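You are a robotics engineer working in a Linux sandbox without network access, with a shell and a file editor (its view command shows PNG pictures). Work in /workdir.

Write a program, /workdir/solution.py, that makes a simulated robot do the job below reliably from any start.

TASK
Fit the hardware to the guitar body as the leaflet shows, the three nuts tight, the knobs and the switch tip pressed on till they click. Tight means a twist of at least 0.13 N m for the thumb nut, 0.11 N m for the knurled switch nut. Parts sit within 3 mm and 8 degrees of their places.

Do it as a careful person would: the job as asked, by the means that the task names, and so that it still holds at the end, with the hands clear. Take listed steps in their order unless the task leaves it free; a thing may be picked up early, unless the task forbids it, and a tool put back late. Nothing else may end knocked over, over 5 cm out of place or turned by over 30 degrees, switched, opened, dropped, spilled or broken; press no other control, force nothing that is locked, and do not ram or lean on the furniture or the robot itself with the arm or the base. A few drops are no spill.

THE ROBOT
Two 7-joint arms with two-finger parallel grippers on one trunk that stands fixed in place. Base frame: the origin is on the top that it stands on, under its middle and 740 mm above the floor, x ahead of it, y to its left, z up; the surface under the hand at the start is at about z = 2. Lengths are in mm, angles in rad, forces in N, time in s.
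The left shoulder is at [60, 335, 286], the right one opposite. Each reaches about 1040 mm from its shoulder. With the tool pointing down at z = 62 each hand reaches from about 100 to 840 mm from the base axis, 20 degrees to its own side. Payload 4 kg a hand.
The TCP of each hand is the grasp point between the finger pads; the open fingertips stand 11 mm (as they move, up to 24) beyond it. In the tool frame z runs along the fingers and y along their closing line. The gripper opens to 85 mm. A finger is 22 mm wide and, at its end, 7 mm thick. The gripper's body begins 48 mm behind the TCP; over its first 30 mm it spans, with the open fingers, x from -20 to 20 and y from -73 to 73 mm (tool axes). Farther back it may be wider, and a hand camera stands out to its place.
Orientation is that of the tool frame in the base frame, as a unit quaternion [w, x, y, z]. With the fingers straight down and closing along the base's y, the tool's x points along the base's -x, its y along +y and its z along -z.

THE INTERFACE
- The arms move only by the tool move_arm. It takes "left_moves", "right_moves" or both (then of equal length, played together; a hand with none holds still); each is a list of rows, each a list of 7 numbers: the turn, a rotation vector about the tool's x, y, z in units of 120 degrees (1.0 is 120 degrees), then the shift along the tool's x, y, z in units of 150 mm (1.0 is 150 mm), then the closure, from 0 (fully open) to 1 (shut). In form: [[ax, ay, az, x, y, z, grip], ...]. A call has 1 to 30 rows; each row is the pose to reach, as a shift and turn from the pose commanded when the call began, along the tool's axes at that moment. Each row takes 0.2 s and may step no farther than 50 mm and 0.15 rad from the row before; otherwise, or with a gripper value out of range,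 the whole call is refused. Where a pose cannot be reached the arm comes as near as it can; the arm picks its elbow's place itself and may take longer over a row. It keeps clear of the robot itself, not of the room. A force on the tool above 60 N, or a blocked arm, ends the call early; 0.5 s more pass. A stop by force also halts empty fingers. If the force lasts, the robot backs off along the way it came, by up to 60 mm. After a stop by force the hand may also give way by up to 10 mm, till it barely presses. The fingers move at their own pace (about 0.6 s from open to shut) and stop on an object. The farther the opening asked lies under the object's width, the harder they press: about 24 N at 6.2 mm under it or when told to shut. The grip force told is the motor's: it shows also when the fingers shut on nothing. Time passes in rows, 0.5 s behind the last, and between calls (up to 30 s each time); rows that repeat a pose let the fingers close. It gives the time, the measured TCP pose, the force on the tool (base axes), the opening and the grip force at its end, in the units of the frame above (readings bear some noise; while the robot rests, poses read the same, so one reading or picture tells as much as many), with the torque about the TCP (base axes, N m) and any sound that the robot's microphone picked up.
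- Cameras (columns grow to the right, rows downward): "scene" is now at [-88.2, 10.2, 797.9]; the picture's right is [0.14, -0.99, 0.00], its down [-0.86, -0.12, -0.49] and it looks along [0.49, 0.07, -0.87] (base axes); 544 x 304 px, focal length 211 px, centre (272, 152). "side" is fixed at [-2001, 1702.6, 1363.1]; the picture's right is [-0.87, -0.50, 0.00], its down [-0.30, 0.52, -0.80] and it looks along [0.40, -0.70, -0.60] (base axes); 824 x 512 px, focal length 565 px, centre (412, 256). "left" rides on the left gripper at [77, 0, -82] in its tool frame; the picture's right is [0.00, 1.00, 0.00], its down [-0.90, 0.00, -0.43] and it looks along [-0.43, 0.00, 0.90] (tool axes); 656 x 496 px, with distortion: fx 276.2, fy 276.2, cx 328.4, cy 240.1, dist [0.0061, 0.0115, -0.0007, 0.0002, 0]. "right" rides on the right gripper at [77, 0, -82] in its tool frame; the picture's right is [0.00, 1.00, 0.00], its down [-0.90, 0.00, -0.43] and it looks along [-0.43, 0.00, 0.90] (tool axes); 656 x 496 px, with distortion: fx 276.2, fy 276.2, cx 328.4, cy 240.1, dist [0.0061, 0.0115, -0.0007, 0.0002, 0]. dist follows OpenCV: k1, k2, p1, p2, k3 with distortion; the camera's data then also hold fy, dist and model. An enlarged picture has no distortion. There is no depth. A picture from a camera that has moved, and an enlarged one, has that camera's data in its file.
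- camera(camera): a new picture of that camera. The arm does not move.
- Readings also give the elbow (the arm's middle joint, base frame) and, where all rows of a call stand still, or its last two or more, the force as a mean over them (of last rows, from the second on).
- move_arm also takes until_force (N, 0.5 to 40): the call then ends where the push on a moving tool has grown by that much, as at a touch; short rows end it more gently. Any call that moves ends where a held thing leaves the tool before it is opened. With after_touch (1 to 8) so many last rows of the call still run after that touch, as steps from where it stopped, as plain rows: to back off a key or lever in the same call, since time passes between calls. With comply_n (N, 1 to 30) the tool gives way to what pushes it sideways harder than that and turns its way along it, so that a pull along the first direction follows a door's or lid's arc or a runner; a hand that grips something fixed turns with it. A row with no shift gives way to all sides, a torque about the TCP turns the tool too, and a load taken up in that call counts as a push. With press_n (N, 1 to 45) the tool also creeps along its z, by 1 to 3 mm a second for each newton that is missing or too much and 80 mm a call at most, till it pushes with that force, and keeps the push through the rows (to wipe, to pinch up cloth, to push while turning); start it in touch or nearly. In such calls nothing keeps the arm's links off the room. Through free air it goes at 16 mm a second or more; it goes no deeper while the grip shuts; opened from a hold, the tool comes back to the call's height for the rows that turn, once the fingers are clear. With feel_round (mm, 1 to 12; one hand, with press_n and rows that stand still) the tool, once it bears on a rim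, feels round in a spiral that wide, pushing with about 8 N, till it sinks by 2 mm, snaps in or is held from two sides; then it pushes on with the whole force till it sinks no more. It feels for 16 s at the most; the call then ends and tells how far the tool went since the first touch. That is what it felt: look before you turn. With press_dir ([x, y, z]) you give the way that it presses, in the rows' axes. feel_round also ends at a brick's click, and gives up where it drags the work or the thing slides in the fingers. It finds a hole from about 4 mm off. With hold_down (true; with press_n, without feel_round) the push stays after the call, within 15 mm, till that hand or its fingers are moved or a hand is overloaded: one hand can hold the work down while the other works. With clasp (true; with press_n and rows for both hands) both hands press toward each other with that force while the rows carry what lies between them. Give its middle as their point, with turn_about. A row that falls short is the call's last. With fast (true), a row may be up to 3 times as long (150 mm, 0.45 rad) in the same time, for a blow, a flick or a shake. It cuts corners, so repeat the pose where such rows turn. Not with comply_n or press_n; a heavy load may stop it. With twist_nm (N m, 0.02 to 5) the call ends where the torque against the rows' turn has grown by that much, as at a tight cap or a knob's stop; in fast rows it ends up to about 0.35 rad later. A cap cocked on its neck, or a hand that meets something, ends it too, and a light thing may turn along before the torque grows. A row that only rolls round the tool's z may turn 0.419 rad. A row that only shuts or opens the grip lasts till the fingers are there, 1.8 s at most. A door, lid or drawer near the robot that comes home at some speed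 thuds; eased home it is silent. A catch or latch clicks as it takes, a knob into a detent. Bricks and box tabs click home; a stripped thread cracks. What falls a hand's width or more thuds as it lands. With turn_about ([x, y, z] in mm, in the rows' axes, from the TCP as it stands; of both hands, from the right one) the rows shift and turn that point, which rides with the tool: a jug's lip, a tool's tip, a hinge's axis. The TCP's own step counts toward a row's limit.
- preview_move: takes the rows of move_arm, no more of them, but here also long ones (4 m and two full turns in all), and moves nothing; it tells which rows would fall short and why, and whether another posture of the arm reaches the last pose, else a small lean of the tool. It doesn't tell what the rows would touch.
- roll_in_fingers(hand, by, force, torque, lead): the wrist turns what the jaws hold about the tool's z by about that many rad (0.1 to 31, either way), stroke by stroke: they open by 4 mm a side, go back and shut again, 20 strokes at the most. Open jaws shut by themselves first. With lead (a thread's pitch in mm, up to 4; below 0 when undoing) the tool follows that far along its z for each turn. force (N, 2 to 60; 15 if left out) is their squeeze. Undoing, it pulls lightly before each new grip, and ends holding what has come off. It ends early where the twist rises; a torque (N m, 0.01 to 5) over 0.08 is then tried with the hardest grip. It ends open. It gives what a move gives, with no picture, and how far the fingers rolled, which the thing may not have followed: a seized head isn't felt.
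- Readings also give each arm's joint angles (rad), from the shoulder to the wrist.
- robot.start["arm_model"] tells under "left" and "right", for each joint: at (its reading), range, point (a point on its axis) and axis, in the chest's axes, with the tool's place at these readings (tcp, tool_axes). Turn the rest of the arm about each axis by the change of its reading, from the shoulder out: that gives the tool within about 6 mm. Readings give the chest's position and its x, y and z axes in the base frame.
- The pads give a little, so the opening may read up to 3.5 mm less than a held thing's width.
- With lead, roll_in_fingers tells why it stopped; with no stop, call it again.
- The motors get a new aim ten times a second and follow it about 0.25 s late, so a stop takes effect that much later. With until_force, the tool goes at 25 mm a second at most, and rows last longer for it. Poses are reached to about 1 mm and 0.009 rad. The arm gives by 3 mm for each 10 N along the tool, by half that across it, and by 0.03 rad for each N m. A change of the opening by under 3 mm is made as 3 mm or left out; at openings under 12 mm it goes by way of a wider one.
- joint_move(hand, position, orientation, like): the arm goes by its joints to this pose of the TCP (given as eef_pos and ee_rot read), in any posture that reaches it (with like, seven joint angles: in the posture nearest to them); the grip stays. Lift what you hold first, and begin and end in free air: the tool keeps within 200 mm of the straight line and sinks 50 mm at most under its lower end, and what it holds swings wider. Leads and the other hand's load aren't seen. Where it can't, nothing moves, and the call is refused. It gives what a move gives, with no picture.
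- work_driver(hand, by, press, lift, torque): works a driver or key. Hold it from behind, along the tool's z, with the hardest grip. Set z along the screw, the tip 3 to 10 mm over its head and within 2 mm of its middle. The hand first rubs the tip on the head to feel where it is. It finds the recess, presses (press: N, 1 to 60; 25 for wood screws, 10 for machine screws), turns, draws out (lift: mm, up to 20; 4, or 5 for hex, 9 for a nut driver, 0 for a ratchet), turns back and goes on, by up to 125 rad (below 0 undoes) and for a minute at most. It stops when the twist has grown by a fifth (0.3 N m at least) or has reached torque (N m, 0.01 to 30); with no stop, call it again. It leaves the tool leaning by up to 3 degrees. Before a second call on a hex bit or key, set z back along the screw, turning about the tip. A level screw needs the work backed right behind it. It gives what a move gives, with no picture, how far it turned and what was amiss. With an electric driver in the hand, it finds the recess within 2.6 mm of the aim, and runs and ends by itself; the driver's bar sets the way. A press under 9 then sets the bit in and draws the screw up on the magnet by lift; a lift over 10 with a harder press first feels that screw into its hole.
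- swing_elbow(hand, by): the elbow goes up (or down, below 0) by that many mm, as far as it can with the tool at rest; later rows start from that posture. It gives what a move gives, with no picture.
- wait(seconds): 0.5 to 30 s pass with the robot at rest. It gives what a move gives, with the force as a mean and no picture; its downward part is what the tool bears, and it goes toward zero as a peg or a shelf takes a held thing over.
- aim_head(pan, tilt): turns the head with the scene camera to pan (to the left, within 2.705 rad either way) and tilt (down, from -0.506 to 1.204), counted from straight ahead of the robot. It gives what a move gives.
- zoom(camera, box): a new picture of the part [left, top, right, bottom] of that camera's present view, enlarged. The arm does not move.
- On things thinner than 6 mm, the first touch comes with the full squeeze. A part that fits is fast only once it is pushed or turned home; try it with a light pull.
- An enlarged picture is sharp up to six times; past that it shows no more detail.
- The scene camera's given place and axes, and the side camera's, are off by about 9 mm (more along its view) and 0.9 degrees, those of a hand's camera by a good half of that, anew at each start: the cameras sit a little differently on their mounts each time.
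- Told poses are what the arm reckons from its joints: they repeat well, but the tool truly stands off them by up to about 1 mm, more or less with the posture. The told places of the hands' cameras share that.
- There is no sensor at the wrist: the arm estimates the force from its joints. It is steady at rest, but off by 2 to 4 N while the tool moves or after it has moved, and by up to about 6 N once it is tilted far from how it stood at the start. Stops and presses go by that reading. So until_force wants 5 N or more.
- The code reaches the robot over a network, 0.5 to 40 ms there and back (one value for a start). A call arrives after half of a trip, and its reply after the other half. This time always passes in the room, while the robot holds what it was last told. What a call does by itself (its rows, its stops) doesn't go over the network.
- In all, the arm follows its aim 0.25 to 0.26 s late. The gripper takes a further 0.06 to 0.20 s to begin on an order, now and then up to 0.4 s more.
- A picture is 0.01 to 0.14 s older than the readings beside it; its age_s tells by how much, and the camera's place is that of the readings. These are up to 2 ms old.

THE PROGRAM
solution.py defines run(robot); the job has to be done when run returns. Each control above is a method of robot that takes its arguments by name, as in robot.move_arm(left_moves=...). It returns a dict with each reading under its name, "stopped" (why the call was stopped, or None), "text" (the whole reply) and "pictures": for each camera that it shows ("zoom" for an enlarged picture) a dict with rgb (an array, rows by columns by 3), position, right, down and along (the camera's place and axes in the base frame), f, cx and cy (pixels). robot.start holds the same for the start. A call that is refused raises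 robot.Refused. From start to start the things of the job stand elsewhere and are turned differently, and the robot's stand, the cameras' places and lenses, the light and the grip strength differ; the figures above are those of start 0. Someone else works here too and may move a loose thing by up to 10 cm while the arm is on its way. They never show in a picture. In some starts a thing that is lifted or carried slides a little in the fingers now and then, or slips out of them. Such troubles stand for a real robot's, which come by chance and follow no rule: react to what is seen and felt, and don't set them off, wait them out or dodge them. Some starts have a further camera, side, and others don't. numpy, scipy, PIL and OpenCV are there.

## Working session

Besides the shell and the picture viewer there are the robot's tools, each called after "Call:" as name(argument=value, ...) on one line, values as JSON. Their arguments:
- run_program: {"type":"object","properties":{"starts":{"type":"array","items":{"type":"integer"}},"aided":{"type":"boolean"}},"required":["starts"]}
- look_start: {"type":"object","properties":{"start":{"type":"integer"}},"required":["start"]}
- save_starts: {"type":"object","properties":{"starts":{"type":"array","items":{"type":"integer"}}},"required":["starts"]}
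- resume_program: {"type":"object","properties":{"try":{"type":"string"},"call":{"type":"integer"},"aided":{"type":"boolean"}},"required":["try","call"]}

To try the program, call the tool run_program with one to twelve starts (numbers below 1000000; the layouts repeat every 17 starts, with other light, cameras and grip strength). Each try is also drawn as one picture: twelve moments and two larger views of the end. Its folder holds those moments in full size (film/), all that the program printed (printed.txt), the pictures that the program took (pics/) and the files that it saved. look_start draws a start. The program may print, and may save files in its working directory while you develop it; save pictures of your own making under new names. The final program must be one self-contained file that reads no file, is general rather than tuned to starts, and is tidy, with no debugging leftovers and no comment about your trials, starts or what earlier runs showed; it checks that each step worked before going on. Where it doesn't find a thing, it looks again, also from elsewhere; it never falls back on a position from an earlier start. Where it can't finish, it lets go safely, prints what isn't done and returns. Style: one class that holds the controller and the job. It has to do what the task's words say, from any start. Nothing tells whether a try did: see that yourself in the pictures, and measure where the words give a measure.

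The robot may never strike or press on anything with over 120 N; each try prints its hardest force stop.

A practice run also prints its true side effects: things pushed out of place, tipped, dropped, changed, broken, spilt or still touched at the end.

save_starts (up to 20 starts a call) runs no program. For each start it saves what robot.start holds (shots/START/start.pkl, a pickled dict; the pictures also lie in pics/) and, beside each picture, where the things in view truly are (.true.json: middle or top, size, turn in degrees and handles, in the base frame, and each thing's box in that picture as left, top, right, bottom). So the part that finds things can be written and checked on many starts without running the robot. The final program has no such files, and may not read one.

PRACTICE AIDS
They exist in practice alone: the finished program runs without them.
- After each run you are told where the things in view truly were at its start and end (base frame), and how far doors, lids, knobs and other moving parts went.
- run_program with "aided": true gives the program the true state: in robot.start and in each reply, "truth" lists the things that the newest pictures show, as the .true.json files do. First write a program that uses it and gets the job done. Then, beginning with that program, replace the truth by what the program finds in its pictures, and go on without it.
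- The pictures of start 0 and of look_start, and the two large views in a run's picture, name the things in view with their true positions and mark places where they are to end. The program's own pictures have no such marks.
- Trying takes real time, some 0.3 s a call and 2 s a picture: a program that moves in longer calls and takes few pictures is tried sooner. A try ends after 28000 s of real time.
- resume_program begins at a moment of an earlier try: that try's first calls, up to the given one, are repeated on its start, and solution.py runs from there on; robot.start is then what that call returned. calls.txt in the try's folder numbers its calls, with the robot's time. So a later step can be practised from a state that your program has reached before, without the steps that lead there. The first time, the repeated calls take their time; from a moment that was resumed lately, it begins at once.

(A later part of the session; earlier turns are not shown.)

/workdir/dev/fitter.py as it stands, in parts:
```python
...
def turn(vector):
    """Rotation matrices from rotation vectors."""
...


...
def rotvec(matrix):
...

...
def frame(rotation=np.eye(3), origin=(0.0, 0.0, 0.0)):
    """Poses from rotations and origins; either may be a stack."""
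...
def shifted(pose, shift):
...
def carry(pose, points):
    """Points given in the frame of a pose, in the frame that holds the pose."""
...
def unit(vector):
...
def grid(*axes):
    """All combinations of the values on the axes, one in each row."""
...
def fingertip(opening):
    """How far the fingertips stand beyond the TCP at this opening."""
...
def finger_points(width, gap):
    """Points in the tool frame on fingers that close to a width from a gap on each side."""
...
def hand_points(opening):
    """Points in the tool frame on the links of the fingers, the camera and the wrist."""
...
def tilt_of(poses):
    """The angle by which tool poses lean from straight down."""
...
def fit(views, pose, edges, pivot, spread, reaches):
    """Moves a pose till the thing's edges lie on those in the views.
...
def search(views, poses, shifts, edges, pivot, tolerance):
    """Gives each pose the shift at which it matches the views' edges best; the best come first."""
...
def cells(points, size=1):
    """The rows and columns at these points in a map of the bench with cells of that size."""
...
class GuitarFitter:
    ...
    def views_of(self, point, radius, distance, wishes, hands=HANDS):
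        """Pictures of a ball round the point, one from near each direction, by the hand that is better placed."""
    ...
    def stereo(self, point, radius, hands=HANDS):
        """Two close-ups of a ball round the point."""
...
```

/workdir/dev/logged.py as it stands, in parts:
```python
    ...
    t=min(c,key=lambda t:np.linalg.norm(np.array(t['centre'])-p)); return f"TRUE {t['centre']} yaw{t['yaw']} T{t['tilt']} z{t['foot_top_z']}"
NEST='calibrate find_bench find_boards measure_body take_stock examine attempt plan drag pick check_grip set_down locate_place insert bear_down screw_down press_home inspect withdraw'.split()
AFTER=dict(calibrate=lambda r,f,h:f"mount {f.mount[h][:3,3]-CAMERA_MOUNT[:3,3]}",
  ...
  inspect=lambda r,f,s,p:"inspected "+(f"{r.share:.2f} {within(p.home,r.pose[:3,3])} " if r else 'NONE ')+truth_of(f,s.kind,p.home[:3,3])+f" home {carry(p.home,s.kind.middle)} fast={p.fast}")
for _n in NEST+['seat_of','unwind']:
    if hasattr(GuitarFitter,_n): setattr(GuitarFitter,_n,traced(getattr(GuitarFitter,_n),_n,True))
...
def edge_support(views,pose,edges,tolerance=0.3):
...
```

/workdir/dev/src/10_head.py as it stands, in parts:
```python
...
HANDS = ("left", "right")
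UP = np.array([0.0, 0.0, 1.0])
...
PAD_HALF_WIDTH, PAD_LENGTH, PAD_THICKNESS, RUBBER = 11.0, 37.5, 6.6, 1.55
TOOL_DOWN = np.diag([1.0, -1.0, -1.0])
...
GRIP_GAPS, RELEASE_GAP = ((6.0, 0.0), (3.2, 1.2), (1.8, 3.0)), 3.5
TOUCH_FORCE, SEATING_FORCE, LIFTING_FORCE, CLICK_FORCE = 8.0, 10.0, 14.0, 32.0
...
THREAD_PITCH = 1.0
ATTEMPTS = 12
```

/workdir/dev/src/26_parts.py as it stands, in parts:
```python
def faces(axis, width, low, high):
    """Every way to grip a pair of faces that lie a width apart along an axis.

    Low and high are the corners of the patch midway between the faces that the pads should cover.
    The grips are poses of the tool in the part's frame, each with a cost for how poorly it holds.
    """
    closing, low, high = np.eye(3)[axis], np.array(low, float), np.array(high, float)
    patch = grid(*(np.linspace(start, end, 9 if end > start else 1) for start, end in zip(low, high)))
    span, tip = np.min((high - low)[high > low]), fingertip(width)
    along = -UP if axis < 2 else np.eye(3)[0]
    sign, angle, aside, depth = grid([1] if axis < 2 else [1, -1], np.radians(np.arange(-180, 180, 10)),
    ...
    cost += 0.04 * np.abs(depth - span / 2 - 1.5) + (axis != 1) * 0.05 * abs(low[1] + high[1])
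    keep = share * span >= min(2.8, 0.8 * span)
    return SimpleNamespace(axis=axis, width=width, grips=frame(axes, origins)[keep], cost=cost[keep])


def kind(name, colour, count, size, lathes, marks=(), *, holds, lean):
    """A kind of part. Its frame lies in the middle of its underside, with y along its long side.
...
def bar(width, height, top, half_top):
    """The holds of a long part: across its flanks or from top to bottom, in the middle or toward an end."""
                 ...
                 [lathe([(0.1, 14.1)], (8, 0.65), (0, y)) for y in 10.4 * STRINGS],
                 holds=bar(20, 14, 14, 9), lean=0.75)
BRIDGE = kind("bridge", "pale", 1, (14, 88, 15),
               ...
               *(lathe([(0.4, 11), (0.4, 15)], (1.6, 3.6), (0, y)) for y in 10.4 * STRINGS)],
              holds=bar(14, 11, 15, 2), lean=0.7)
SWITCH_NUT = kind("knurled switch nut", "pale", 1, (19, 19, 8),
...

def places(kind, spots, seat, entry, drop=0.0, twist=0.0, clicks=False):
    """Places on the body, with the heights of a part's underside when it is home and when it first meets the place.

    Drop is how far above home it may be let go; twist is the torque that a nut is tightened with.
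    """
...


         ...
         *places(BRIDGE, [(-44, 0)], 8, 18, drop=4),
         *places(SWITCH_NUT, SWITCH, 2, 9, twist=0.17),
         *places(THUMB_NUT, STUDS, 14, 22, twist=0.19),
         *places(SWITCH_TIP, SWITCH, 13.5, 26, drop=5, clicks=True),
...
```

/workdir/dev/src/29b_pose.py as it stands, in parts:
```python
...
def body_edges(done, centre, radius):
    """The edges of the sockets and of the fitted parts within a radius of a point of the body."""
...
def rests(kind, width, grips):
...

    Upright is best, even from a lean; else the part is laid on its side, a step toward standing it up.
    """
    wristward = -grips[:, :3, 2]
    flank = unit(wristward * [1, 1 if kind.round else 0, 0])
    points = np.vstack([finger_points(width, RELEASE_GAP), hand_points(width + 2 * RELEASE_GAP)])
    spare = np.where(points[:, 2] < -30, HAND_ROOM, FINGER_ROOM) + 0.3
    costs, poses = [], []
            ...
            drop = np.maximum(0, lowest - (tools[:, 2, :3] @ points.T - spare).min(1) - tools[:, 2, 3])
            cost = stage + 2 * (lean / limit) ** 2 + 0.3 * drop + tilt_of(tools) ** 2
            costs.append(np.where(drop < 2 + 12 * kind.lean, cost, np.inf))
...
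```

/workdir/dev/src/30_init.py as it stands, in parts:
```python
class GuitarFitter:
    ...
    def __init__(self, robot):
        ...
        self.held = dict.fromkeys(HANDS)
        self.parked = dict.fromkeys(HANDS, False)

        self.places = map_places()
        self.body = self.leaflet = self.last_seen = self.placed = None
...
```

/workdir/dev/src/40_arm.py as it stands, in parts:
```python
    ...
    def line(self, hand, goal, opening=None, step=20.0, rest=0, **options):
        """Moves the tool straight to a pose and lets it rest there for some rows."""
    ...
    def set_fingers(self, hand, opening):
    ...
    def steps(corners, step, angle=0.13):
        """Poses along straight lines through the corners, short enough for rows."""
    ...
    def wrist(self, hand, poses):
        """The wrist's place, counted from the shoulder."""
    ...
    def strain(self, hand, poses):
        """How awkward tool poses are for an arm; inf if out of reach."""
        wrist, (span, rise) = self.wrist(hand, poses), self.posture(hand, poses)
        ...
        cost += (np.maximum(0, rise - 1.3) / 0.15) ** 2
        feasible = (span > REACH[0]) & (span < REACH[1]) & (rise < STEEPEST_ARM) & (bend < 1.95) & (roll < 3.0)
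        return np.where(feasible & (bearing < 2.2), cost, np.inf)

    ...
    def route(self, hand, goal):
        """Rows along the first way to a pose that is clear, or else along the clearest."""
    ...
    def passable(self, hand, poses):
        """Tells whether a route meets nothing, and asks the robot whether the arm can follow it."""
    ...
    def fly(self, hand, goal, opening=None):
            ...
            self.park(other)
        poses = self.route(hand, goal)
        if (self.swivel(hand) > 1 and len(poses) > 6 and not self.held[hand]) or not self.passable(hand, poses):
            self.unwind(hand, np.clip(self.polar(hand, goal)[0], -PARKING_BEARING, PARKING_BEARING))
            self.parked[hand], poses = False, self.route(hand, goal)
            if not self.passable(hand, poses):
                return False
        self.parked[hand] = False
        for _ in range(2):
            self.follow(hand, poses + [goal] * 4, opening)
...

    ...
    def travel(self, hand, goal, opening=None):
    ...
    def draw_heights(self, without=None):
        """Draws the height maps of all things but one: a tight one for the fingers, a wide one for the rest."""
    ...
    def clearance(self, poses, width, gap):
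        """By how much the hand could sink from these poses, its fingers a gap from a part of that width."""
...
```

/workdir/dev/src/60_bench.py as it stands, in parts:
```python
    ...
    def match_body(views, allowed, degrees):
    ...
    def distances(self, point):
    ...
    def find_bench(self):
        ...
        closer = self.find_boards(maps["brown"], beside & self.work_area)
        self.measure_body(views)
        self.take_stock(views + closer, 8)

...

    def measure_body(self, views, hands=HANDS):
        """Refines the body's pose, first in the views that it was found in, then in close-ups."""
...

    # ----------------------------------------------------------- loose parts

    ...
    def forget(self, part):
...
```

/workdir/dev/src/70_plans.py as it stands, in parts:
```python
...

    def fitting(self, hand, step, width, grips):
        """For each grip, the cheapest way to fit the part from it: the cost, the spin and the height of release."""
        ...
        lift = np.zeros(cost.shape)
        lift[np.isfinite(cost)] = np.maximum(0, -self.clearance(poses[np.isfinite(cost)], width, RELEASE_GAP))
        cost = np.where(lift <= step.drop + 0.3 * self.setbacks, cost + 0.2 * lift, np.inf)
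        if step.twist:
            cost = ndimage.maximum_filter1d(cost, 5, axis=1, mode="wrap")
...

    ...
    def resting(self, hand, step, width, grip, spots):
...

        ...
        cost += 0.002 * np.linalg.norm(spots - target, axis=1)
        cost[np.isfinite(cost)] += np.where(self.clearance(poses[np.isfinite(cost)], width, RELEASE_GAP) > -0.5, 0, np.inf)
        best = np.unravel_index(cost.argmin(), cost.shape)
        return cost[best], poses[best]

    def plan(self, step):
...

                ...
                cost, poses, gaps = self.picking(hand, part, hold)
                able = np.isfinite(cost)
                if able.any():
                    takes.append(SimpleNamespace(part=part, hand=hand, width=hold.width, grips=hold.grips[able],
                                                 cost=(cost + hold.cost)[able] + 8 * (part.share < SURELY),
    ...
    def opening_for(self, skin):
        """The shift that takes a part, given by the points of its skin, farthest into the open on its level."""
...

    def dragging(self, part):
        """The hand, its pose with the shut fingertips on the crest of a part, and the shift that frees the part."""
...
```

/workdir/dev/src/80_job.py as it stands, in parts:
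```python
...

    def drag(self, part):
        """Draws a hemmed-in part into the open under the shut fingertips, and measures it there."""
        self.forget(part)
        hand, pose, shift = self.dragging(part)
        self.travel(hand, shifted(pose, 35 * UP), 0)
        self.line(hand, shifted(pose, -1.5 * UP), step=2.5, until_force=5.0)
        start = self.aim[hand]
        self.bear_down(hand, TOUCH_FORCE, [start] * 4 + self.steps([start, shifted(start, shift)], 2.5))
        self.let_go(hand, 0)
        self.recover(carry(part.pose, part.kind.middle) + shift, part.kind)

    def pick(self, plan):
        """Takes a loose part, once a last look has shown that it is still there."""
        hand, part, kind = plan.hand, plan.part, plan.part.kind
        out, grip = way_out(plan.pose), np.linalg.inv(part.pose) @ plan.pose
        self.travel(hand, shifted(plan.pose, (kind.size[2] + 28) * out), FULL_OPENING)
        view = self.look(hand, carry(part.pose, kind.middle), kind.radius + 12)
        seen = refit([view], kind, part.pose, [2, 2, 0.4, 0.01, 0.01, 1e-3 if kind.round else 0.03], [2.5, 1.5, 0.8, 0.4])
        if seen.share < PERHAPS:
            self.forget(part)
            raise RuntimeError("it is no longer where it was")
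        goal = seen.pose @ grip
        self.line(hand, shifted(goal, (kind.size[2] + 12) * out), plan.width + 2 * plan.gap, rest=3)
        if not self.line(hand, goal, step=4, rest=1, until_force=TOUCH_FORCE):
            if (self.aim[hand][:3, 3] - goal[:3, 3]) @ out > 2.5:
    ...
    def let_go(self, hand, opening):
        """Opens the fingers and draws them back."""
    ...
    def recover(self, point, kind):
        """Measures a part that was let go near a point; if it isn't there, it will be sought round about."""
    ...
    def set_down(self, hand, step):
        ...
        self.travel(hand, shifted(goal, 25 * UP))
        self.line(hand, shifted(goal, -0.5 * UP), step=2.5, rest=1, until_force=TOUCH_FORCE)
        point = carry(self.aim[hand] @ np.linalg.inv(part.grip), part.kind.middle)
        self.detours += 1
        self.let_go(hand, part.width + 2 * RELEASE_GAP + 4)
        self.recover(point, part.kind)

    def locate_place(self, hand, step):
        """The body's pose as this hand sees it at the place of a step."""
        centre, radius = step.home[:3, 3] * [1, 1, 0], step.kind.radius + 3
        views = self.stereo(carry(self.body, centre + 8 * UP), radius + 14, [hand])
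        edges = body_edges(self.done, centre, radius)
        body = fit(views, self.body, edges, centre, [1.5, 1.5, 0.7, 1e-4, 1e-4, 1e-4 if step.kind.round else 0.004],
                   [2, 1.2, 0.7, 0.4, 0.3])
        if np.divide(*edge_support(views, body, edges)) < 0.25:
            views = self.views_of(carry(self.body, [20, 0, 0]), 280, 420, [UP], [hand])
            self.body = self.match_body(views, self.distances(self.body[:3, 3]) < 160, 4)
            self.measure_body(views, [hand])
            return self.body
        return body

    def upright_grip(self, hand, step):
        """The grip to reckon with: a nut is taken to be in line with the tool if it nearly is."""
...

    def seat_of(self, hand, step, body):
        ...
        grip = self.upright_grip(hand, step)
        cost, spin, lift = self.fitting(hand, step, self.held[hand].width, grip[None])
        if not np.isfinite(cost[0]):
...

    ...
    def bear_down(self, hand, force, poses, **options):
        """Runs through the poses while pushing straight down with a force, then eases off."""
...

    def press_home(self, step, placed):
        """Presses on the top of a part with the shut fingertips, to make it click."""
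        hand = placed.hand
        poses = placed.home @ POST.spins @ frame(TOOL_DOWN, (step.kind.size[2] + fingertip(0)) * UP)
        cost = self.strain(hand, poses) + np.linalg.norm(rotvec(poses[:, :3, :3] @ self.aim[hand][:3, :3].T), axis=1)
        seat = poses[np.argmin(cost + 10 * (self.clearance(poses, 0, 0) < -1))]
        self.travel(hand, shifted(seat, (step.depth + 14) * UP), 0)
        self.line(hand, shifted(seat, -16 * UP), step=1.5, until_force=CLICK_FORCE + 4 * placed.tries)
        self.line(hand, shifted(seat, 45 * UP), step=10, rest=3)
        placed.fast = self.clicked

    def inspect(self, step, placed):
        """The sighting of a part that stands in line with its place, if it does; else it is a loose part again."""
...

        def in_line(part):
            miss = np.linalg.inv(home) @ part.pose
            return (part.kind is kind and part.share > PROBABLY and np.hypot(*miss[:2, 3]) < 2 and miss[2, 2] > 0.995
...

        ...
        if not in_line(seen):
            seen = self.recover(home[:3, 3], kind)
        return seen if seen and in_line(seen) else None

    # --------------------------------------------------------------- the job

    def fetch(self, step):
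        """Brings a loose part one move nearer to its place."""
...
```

```bash
cd /workdir/dev; cp -r src src_016; python3 - <<'E'
import re
def sub(fn,a,b,n=1):
    s=open('src/'+fn).read(); assert s.count(a)>=1,(fn,a); assert n==0 or s.count(a)==n,(fn,a,s.count(a)); open('src/'+fn,'w').write(s.replace(a,b))
# --- parts
sub('26_parts.py','def faces(axis, width, low, high):','def faces(axis, width, low, high, shunned=np.zeros((0, 3))):')
sub('26_parts.py','''    Low and high are the corners of the patch midway between the faces that the pads should cover.
''','''    Low and high are the corners of the patch midway between the faces that the pads should cover;
    the shunned points stand out from the faces, and the pads must keep off them.
''')
sub('26_parts.py','''    keep = share * span >= min(2.8, 0.8 * span)
''','''    x, _, z = np.moveaxis((shunned - origins[:, None]) @ axes, -1, 0)
    keep = (share * span >= min(2.8, 0.8 * span)) & ((np.abs(x) > PAD_HALF_WIDTH + 1) | (z > tip + 1)).all(1)
''')
sub('26_parts.py','''              holds=bar(14, 11, 15, 2), lean=0.7)''','''              holds=[*bar(14, 11, 15, 2), faces(2, 11, (3.3, -8, 5.5), (7, 8, 5.5), grid([2], range(-30, 31, 2), [5.5]))],
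              lean=0.76)''')
sub('26_parts.py','holds=bar(20, 14, 14, 9), lean=0.75)','holds=bar(20, 14, 14, 9), lean=0.76)')
sub('26_parts.py','SWITCH, 2, 9, twist=0.17)','SWITCH, 2, 9, drop=-1, twist=0.17)')
sub('26_parts.py','STUDS, 14, 22, twist=0.19)','STUDS, 14, 22, drop=-1, twist=0.19)')
sub('26_parts.py','def places(kind, spots, seat, entry, drop=0.0, twist=0.0, clicks=False):','def places(kind, spots, seat, entry, drop, twist=0.0, clicks=False):')
sub('26_parts.py','''    Drop is how far above home it may be let go; twist is the torque that a nut is tightened with.''','''    Drop is how far above home the fingers may have to stop; twist is the torque that a nut is tightened with.''')
sub('10_head.py','ATTEMPTS = 12','ATTEMPTS = 16')
# --- rests
sub('29b_pose.py','''    Upright is best, even from a lean; else the part is laid on its side, a step toward standing it up.
    """
    wristward = -grips[:, :3, 2]
''','''    Upright is best, even from a lean; else the part is laid on its side, a step toward standing it up.
    With a finger under it, a part has to stand on the whole edge of its underside, or it tumbles off the pad.
    """
    wristward = unit(-grips[:, :3, 2] * (1 - (not kind.round) * np.abs(grips[:, 2:3, 1]) * [0, 1, 0]))
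''')
sub('29b_pose.py','points = np.vstack([finger_points(width, RELEASE_GAP), hand_points(width + 2 * RELEASE_GAP)])','points = np.vstack([finger_points(width, 1), hand_points(width + 2 * RELEASE_GAP)])')
sub('29b_pose.py','cost = stage + 2 * (lean / limit) ** 2 + 0.3 * drop + tilt_of(tools) ** 2','cost = stage + 2 * (lean / limit) ** 2 + (0.3 + 4 * np.abs(tools[:, 2, 1])) * drop + tilt_of(tools) ** 2')
# --- arm
sub('30_init.py','''        self.parked = dict.fromkeys(HANDS, False)
''','''        self.parked = dict.fromkeys(HANDS, False)
        self.unreached = {hand: [] for hand in HANDS}
''')
sub('40_arm.py','''        feasible = (span''','''        for pose in self.unreached[hand][-8:]:
            near = np.linalg.norm(wrist - self.wrist(hand, pose), axis=-1) < 90
            cost += near * (3 + 4 * (poses[..., :3, 0] @ pose[:3, 0] > 0.7))
        feasible = (span''')
sub('40_arm.py','''"""How awkward tool poses are for an arm; inf if out of reach."""''','''"""How awkward tool poses are for an arm, more so near any that it failed to reach; inf if out of reach."""''')
sub('40_arm.py','''            if not self.passable(hand, poses):
                return False
''','''            if not self.passable(hand, poses):
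                self.unreached[hand].append(goal)
                return False
''')
sub('40_arm.py','''            poses = self.route(hand, goal)
        return False
''','''            poses = self.route(hand, goal)
        self.unreached[hand].append(goal)
        return False
''')
# --- body
s=open('src/60_bench.py').read()
a=s.index('    def measure_body'); b=s.index('    # ----------------------------------------------------------- loose parts')
s=s[:a]+'''    def measure_body(self, body, views, hands=HANDS):
        """Refines a rough pose of the body, first in the views that it was found in, then in close-ups."""
        edges, across = body_edges(self.done, np.zeros(3), 200), np.arange(-14, 15, 2)
        body = fit(views, body, edges, np.zeros(3), [5, 5, 1, 1e-4, 1e-4, 0.03], [6, 4, 2.5, 1.5, 1])
        views = [view for x in (-65, 85) for view in self.stereo(carry(body, [x, 0, 0]), 115, hands)]
        edges = body_edges(self.done, np.zeros(3), 200)
        body = search(views, body @ frame(turn(np.radians(range(-5, 6))[:, None] * UP)), grid(across, across, [0]),
                      edges, np.zeros(3), 2.0)[0]
        body = fit(views, body, edges, np.zeros(3), [3, 3, 2, 1e-4, 1e-4, 0.02], [3, 2, 1.2, 0.7, 0.5])
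        if np.divide(*edge_support(views, body, edges, 0.5)) < 0.4:
            raise RuntimeError("the body is not where it seemed to be")
        self.body = body
        self.draw_heights()

    def track_body(self, hand):
        """Finds and measures the body again, since it may have been pushed."""
        views = self.views_of(carry(self.body, [20, 0, 0]), 280, 420, [UP], [hand])
        self.measure_body(self.match_body(views, self.distances(self.body[:3, 3]) < 160, 4), views, [hand])

'''+s[b:]
s=s.replace('self.measure_body(views)','self.measure_body(body, views)')
open('src/60_bench.py','w').write(s)
# --- plans
sub('70_plans.py','def fitting(self, hand, step, width, grips):','def fitting(self, hand, step, width, grips, slack=0.0):')
sub('70_plans.py','''        lift[np.isfinite(cost)] = np.maximum(0, -self.clearance(poses[np.isfinite(cost)], width, RELEASE_GAP))
        cost = np.where(lift <= step.drop + 0.3 * self.setbacks, cost + 0.2 * lift, np.inf)
''','''        lift[np.isfinite(cost)] = -self.clearance(poses[np.isfinite(cost)], width, RELEASE_GAP)
        cost[lift > step.drop + slack + 0.2 * self.setbacks] = np.inf
        lift = np.maximum(0, lift)
        cost += 0.2 * lift
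''')
sub('70_plans.py','''        cost[np.isfinite(cost)] += np.where(self.clearance(poses[np.isfinite(cost)], width, RELEASE_GAP) > -0.5, 0, np.inf)
''','''        able = np.isfinite(cost)
        cost[able] += np.where(self.clearance(shifted(poses[able], 2 * UP), width, RELEASE_GAP) > -0.5, 0, np.inf)
''')
s=open('src/70_plans.py').read()
s=s[:s.index('    def dragging')]+'''    def touching(self, point, opening=0.0, shift=np.zeros(3)):
        """The hand and its pose with the fingertips at a point, from where they are free to make a shift."""
        lean_x, lean_y, roll, x, y = grid(*[[0, -0.22, 0.22, -0.45, 0.45]] * 2, np.arange(48) * np.pi / 24,
                                          [0, -4, 4, -7.5, 7.5], [0, -3.5, 3.5]).T
        poses = frame(turn(np.c_[lean_x, lean_y, 0 * x]) @ turn(roll[:, None] * UP) @ TOOL_DOWN, point)
        lowest = np.clip(-30 * poses[:, 2, :2], -4, 4)
        poses = poses @ frame(origin=np.c_[np.c_[x, y] - lowest, 0 * x - fingertip(opening)])
        cost = np.array([self.strain(hand, poses) + 0.7 * self.parked[hand]
                         + 0.5 * np.linalg.norm(rotvec(poses @ np.linalg.inv(self.aim[hand])), axis=1) for hand in HANDS])
        cost += 6 * tilt_of(poses) + 0.3 * np.abs(x) + 0.6 * np.abs(y)
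        for share in (0, 0.5, 1):
            able = np.flatnonzero(np.isfinite(cost).any(0))
            cost[:, able[self.clearance(shifted(poses[able], share * shift), opening, 0) < 0]] = np.inf
        if not np.isfinite(cost.min()):
            raise RuntimeError("there is no room for the fingers")
        hand, index = np.unravel_index(cost.argmin(), cost.shape)
        return HANDS[hand], poses[index]
'''
open('src/70_plans.py','w').write(s)
# --- job
s=open('src/80_job.py').read()
a=s.index('    def drag('); b=s.index('    def pick(')
s=s[:a]+'''    def drag(self, part):
        """Draws a hemmed-in part into the open: a small one between the fingers, a long one under their tips."""
        self.forget(part)
        skin, middle = carry(part.pose, part.kind.skin), carry(part.pose, part.kind.middle)
        shift = self.opening_for(skin)
        if part.kind.round:
            opening, height = np.hypot(*part.kind.size[1:]) + 6, self.tight[cells(skin)].min() + 1.5
            hand, pose = self.touching([*middle[:2], height], opening, shift)
            self.travel(hand, shifted(pose, 35 * UP), opening)
            self.line(hand, pose, step=2.5, rest=1, until_force=TOUCH_FORCE)
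            self.set_fingers(hand, 0)
            self.line(hand, shifted(self.aim[hand], shift + UP), step=4, rest=1, until_force=LIFTING_FORCE)
        else:
            crest = skin[skin[:, 2] > skin[:, 2].max() - 1]
            crest = crest[np.linalg.norm(crest - crest.mean(0), axis=1).argmin()]
            opening, (hand, pose) = 0, self.touching(crest, 0, shift)
            self.travel(hand, shifted(pose, 35 * UP), opening)
            self.line(hand, shifted(pose, -1.5 * UP), step=2.5, until_force=5.0)
            start = self.aim[hand]
            self.bear_down(hand, TOUCH_FORCE, [start] * 4 + self.steps([start, shifted(start, shift)], 2.5))
        self.let_go(hand, opening)
        self.recover(middle + shift, part.kind)

'''+s[b:]
open('src/80_job.py','w').write(s)
sub('80_job.py','''        self.line(hand, shifted(goal, -0.5 * UP), step=2.5, rest=1, until_force=TOUCH_FORCE)
        point = carry(self.aim[hand] @ np.linalg.inv(part.grip), part.kind.middle)
        self.detours += 1
''','''        self.line(hand, shifted(goal, -(0.5 + 1.5 * abs(goal[2, 1])) * UP), step=2.5, rest=2, until_force=TOUCH_FORCE)
        point = carry(self.aim[hand] @ np.linalg.inv(part.grip), part.kind.middle)
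        self.detours += 1
        if abs(goal[2, 1]) > 0.3:
            # The lower finger is drawn out level from under the part, while the upper one nudges it over.
            self.held[hand] = None
            self.set_fingers(hand, part.width + 4)
            self.line(hand, shifted(self.aim[hand], 3 * UP - 44 * goal[2, 1] * goal[:3, 1] * [1, 1, 0]), step=2)
''')
s=open('src/80_job.py').read()
a=s.index('    def locate_place('); b=s.index('    def upright_grip(')
s=s[:a]+'''    def locate_place(self, hand, step):
        """The body's pose as this hand sees it at the place of a step."""
        centre, radius = step.home[:3, 3] * [1, 1, 0], step.kind.radius + 3
        for again in (False, True):
            views = self.stereo(carry(self.body, centre + 8 * UP), radius + 14, [hand])
            edges = body_edges(self.done, centre, radius)
            body = fit(views, self.body, edges, centre, [1.5, 1.5, 0.7, 1e-4, 1e-4, 1e-4 if step.kind.round else 0.004],
                       [2, 1.2, 0.7, 0.4, 0.3])
            if np.divide(*edge_support(views, body, edges)) > (0.25 if again else 0.4):
                return body
            self.track_body(hand)
        return self.body

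'''+s[b:]
a=s.index('    def press_home('); b=s.index('    def inspect(')
s=s[:a]+'''    def press_home(self, step, placed):
        """Presses on the top of a part with the shut fingertips, to make it click."""
        hand, seat = self.touching(carry(placed.home, step.kind.size[2] * UP))
        self.travel(hand, shifted(seat, (step.depth + 14) * UP), 0)
        self.line(hand, shifted(seat, -16 * UP), step=1.5, until_force=CLICK_FORCE + 4 * placed.tries)
        self.line(hand, shifted(seat, 45 * UP), step=10, rest=3)
        placed.hand, placed.fast = hand, self.clicked

'''+s[b:]
open('src/80_job.py','w').write(s)
sub('80_job.py','self.held[hand].width, grip[None])','self.held[hand].width, grip[None], slack=1.5)')
sub('80_job.py','''            miss = np.linalg.inv(home) @ part.pose''','''            miss = np.linalg.inv(placed.home) @ part.pose''')
sub('80_job.py','''            seen = self.recover(home[:3, 3], kind)
''','''            seen = self.recover(home[:3, 3], kind)
        if seen and not in_line(seen):
            self.track_body(placed.hand)
            placed.home = self.body @ step.home
            placed.seat = placed.home @ np.linalg.inv(home) @ placed.seat
''')
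E
sed -i "s/NEST='calibrate find_bench/NEST='calibrate track_body find_bench/; s/NEST+\['seat_of','unwind'\]/NEST+['seat_of','unwind','touching']/" logged.py
./build.sh logged.py; grep -h "inspected.*TRUE" /workdir/runs/01[46]_*/log.txt | grep -oE "T[0-9]+ z" | sort | uniq -c; grep -h "examined TRUE.*knurled" /workdir/runs/01[1-6]_*/log.txt | sed -E 's/.*(T[0-9]+) z.*nut (\S+) (z.*)/\1 \2 \3/' | sort | uniq -c | sort -k2 | awk '$2!="T0" || $0 ~ /-1\./ || $0 ~ /-0.99/'
```

```text
    125 T0 z
      1 T90 0.48 z[ 0.05 -1.    0.03]
      1 T90 0.53 z[ 0.04 -1.    0.04]
      1 T90 0.55 z[ 0.02 -1.    0.01]
```

```bash
cd /workdir/dev; ls; wc -l src/*.py; cat build.sh; ls /workdir; nproc
```

```text
base0.py
blob.py
build.sh
cal007.pkl
cal010.pkl
col.py
collect.py
dims.py
ex2.py
exp1.py
exstat.py
few.py
fitter.py
load.py
logged.py
lv.py
m1.py
m2.py
m3.py
m4.py
m5.py
meas.py
mock.py
mont.py
ortho.py
outl.py
ov.py
pv.py
res.pkl
show.py
sl.sh
src
src_014
src_016
subset.py
sv.py
t1.py
t2.py
t3.py
t4.py
tboard.py
tcal.py
tchart.py
tcol.py
tcol2.py
tcol3.py
tconf.py
tdark.py
tl.py
tmap.py
tmap2.py
tp2.py
tp3.py
tp4.py
tp5.py
tparts.py
tplan.py
tprof.py
tprof2.py
tslide.py
tstock.py
tworld.py
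tworlds.py
w5.pkl
wd.py
worlds.pkl
    62 src/10_head.py
   107 src/20_util.py
   105 src/24_shapes.py
   163 src/26_parts.py
   146 src/28_edges.py
   104 src/29a_colours.py
   152 src/29b_pose.py
    29 src/30_init.py
   254 src/40_arm.py
    97 src/50_views.py
   196 src/60_bench.py
   135 src/70_plans.py
   278 src/80_job.py
  1828 total
#!/bin/bash
# usage: build.sh [extra dev files]
cd /workdir/dev; cat src/*.py > fitter.py; cat fitter.py "$@" > ../solution.py; mkdir -p /tmp/b; cd /tmp/b; cp /workdir/solution.py .; python3 -c "import solution"
dev
pics
runs
shots
solution.py
start0
2
```

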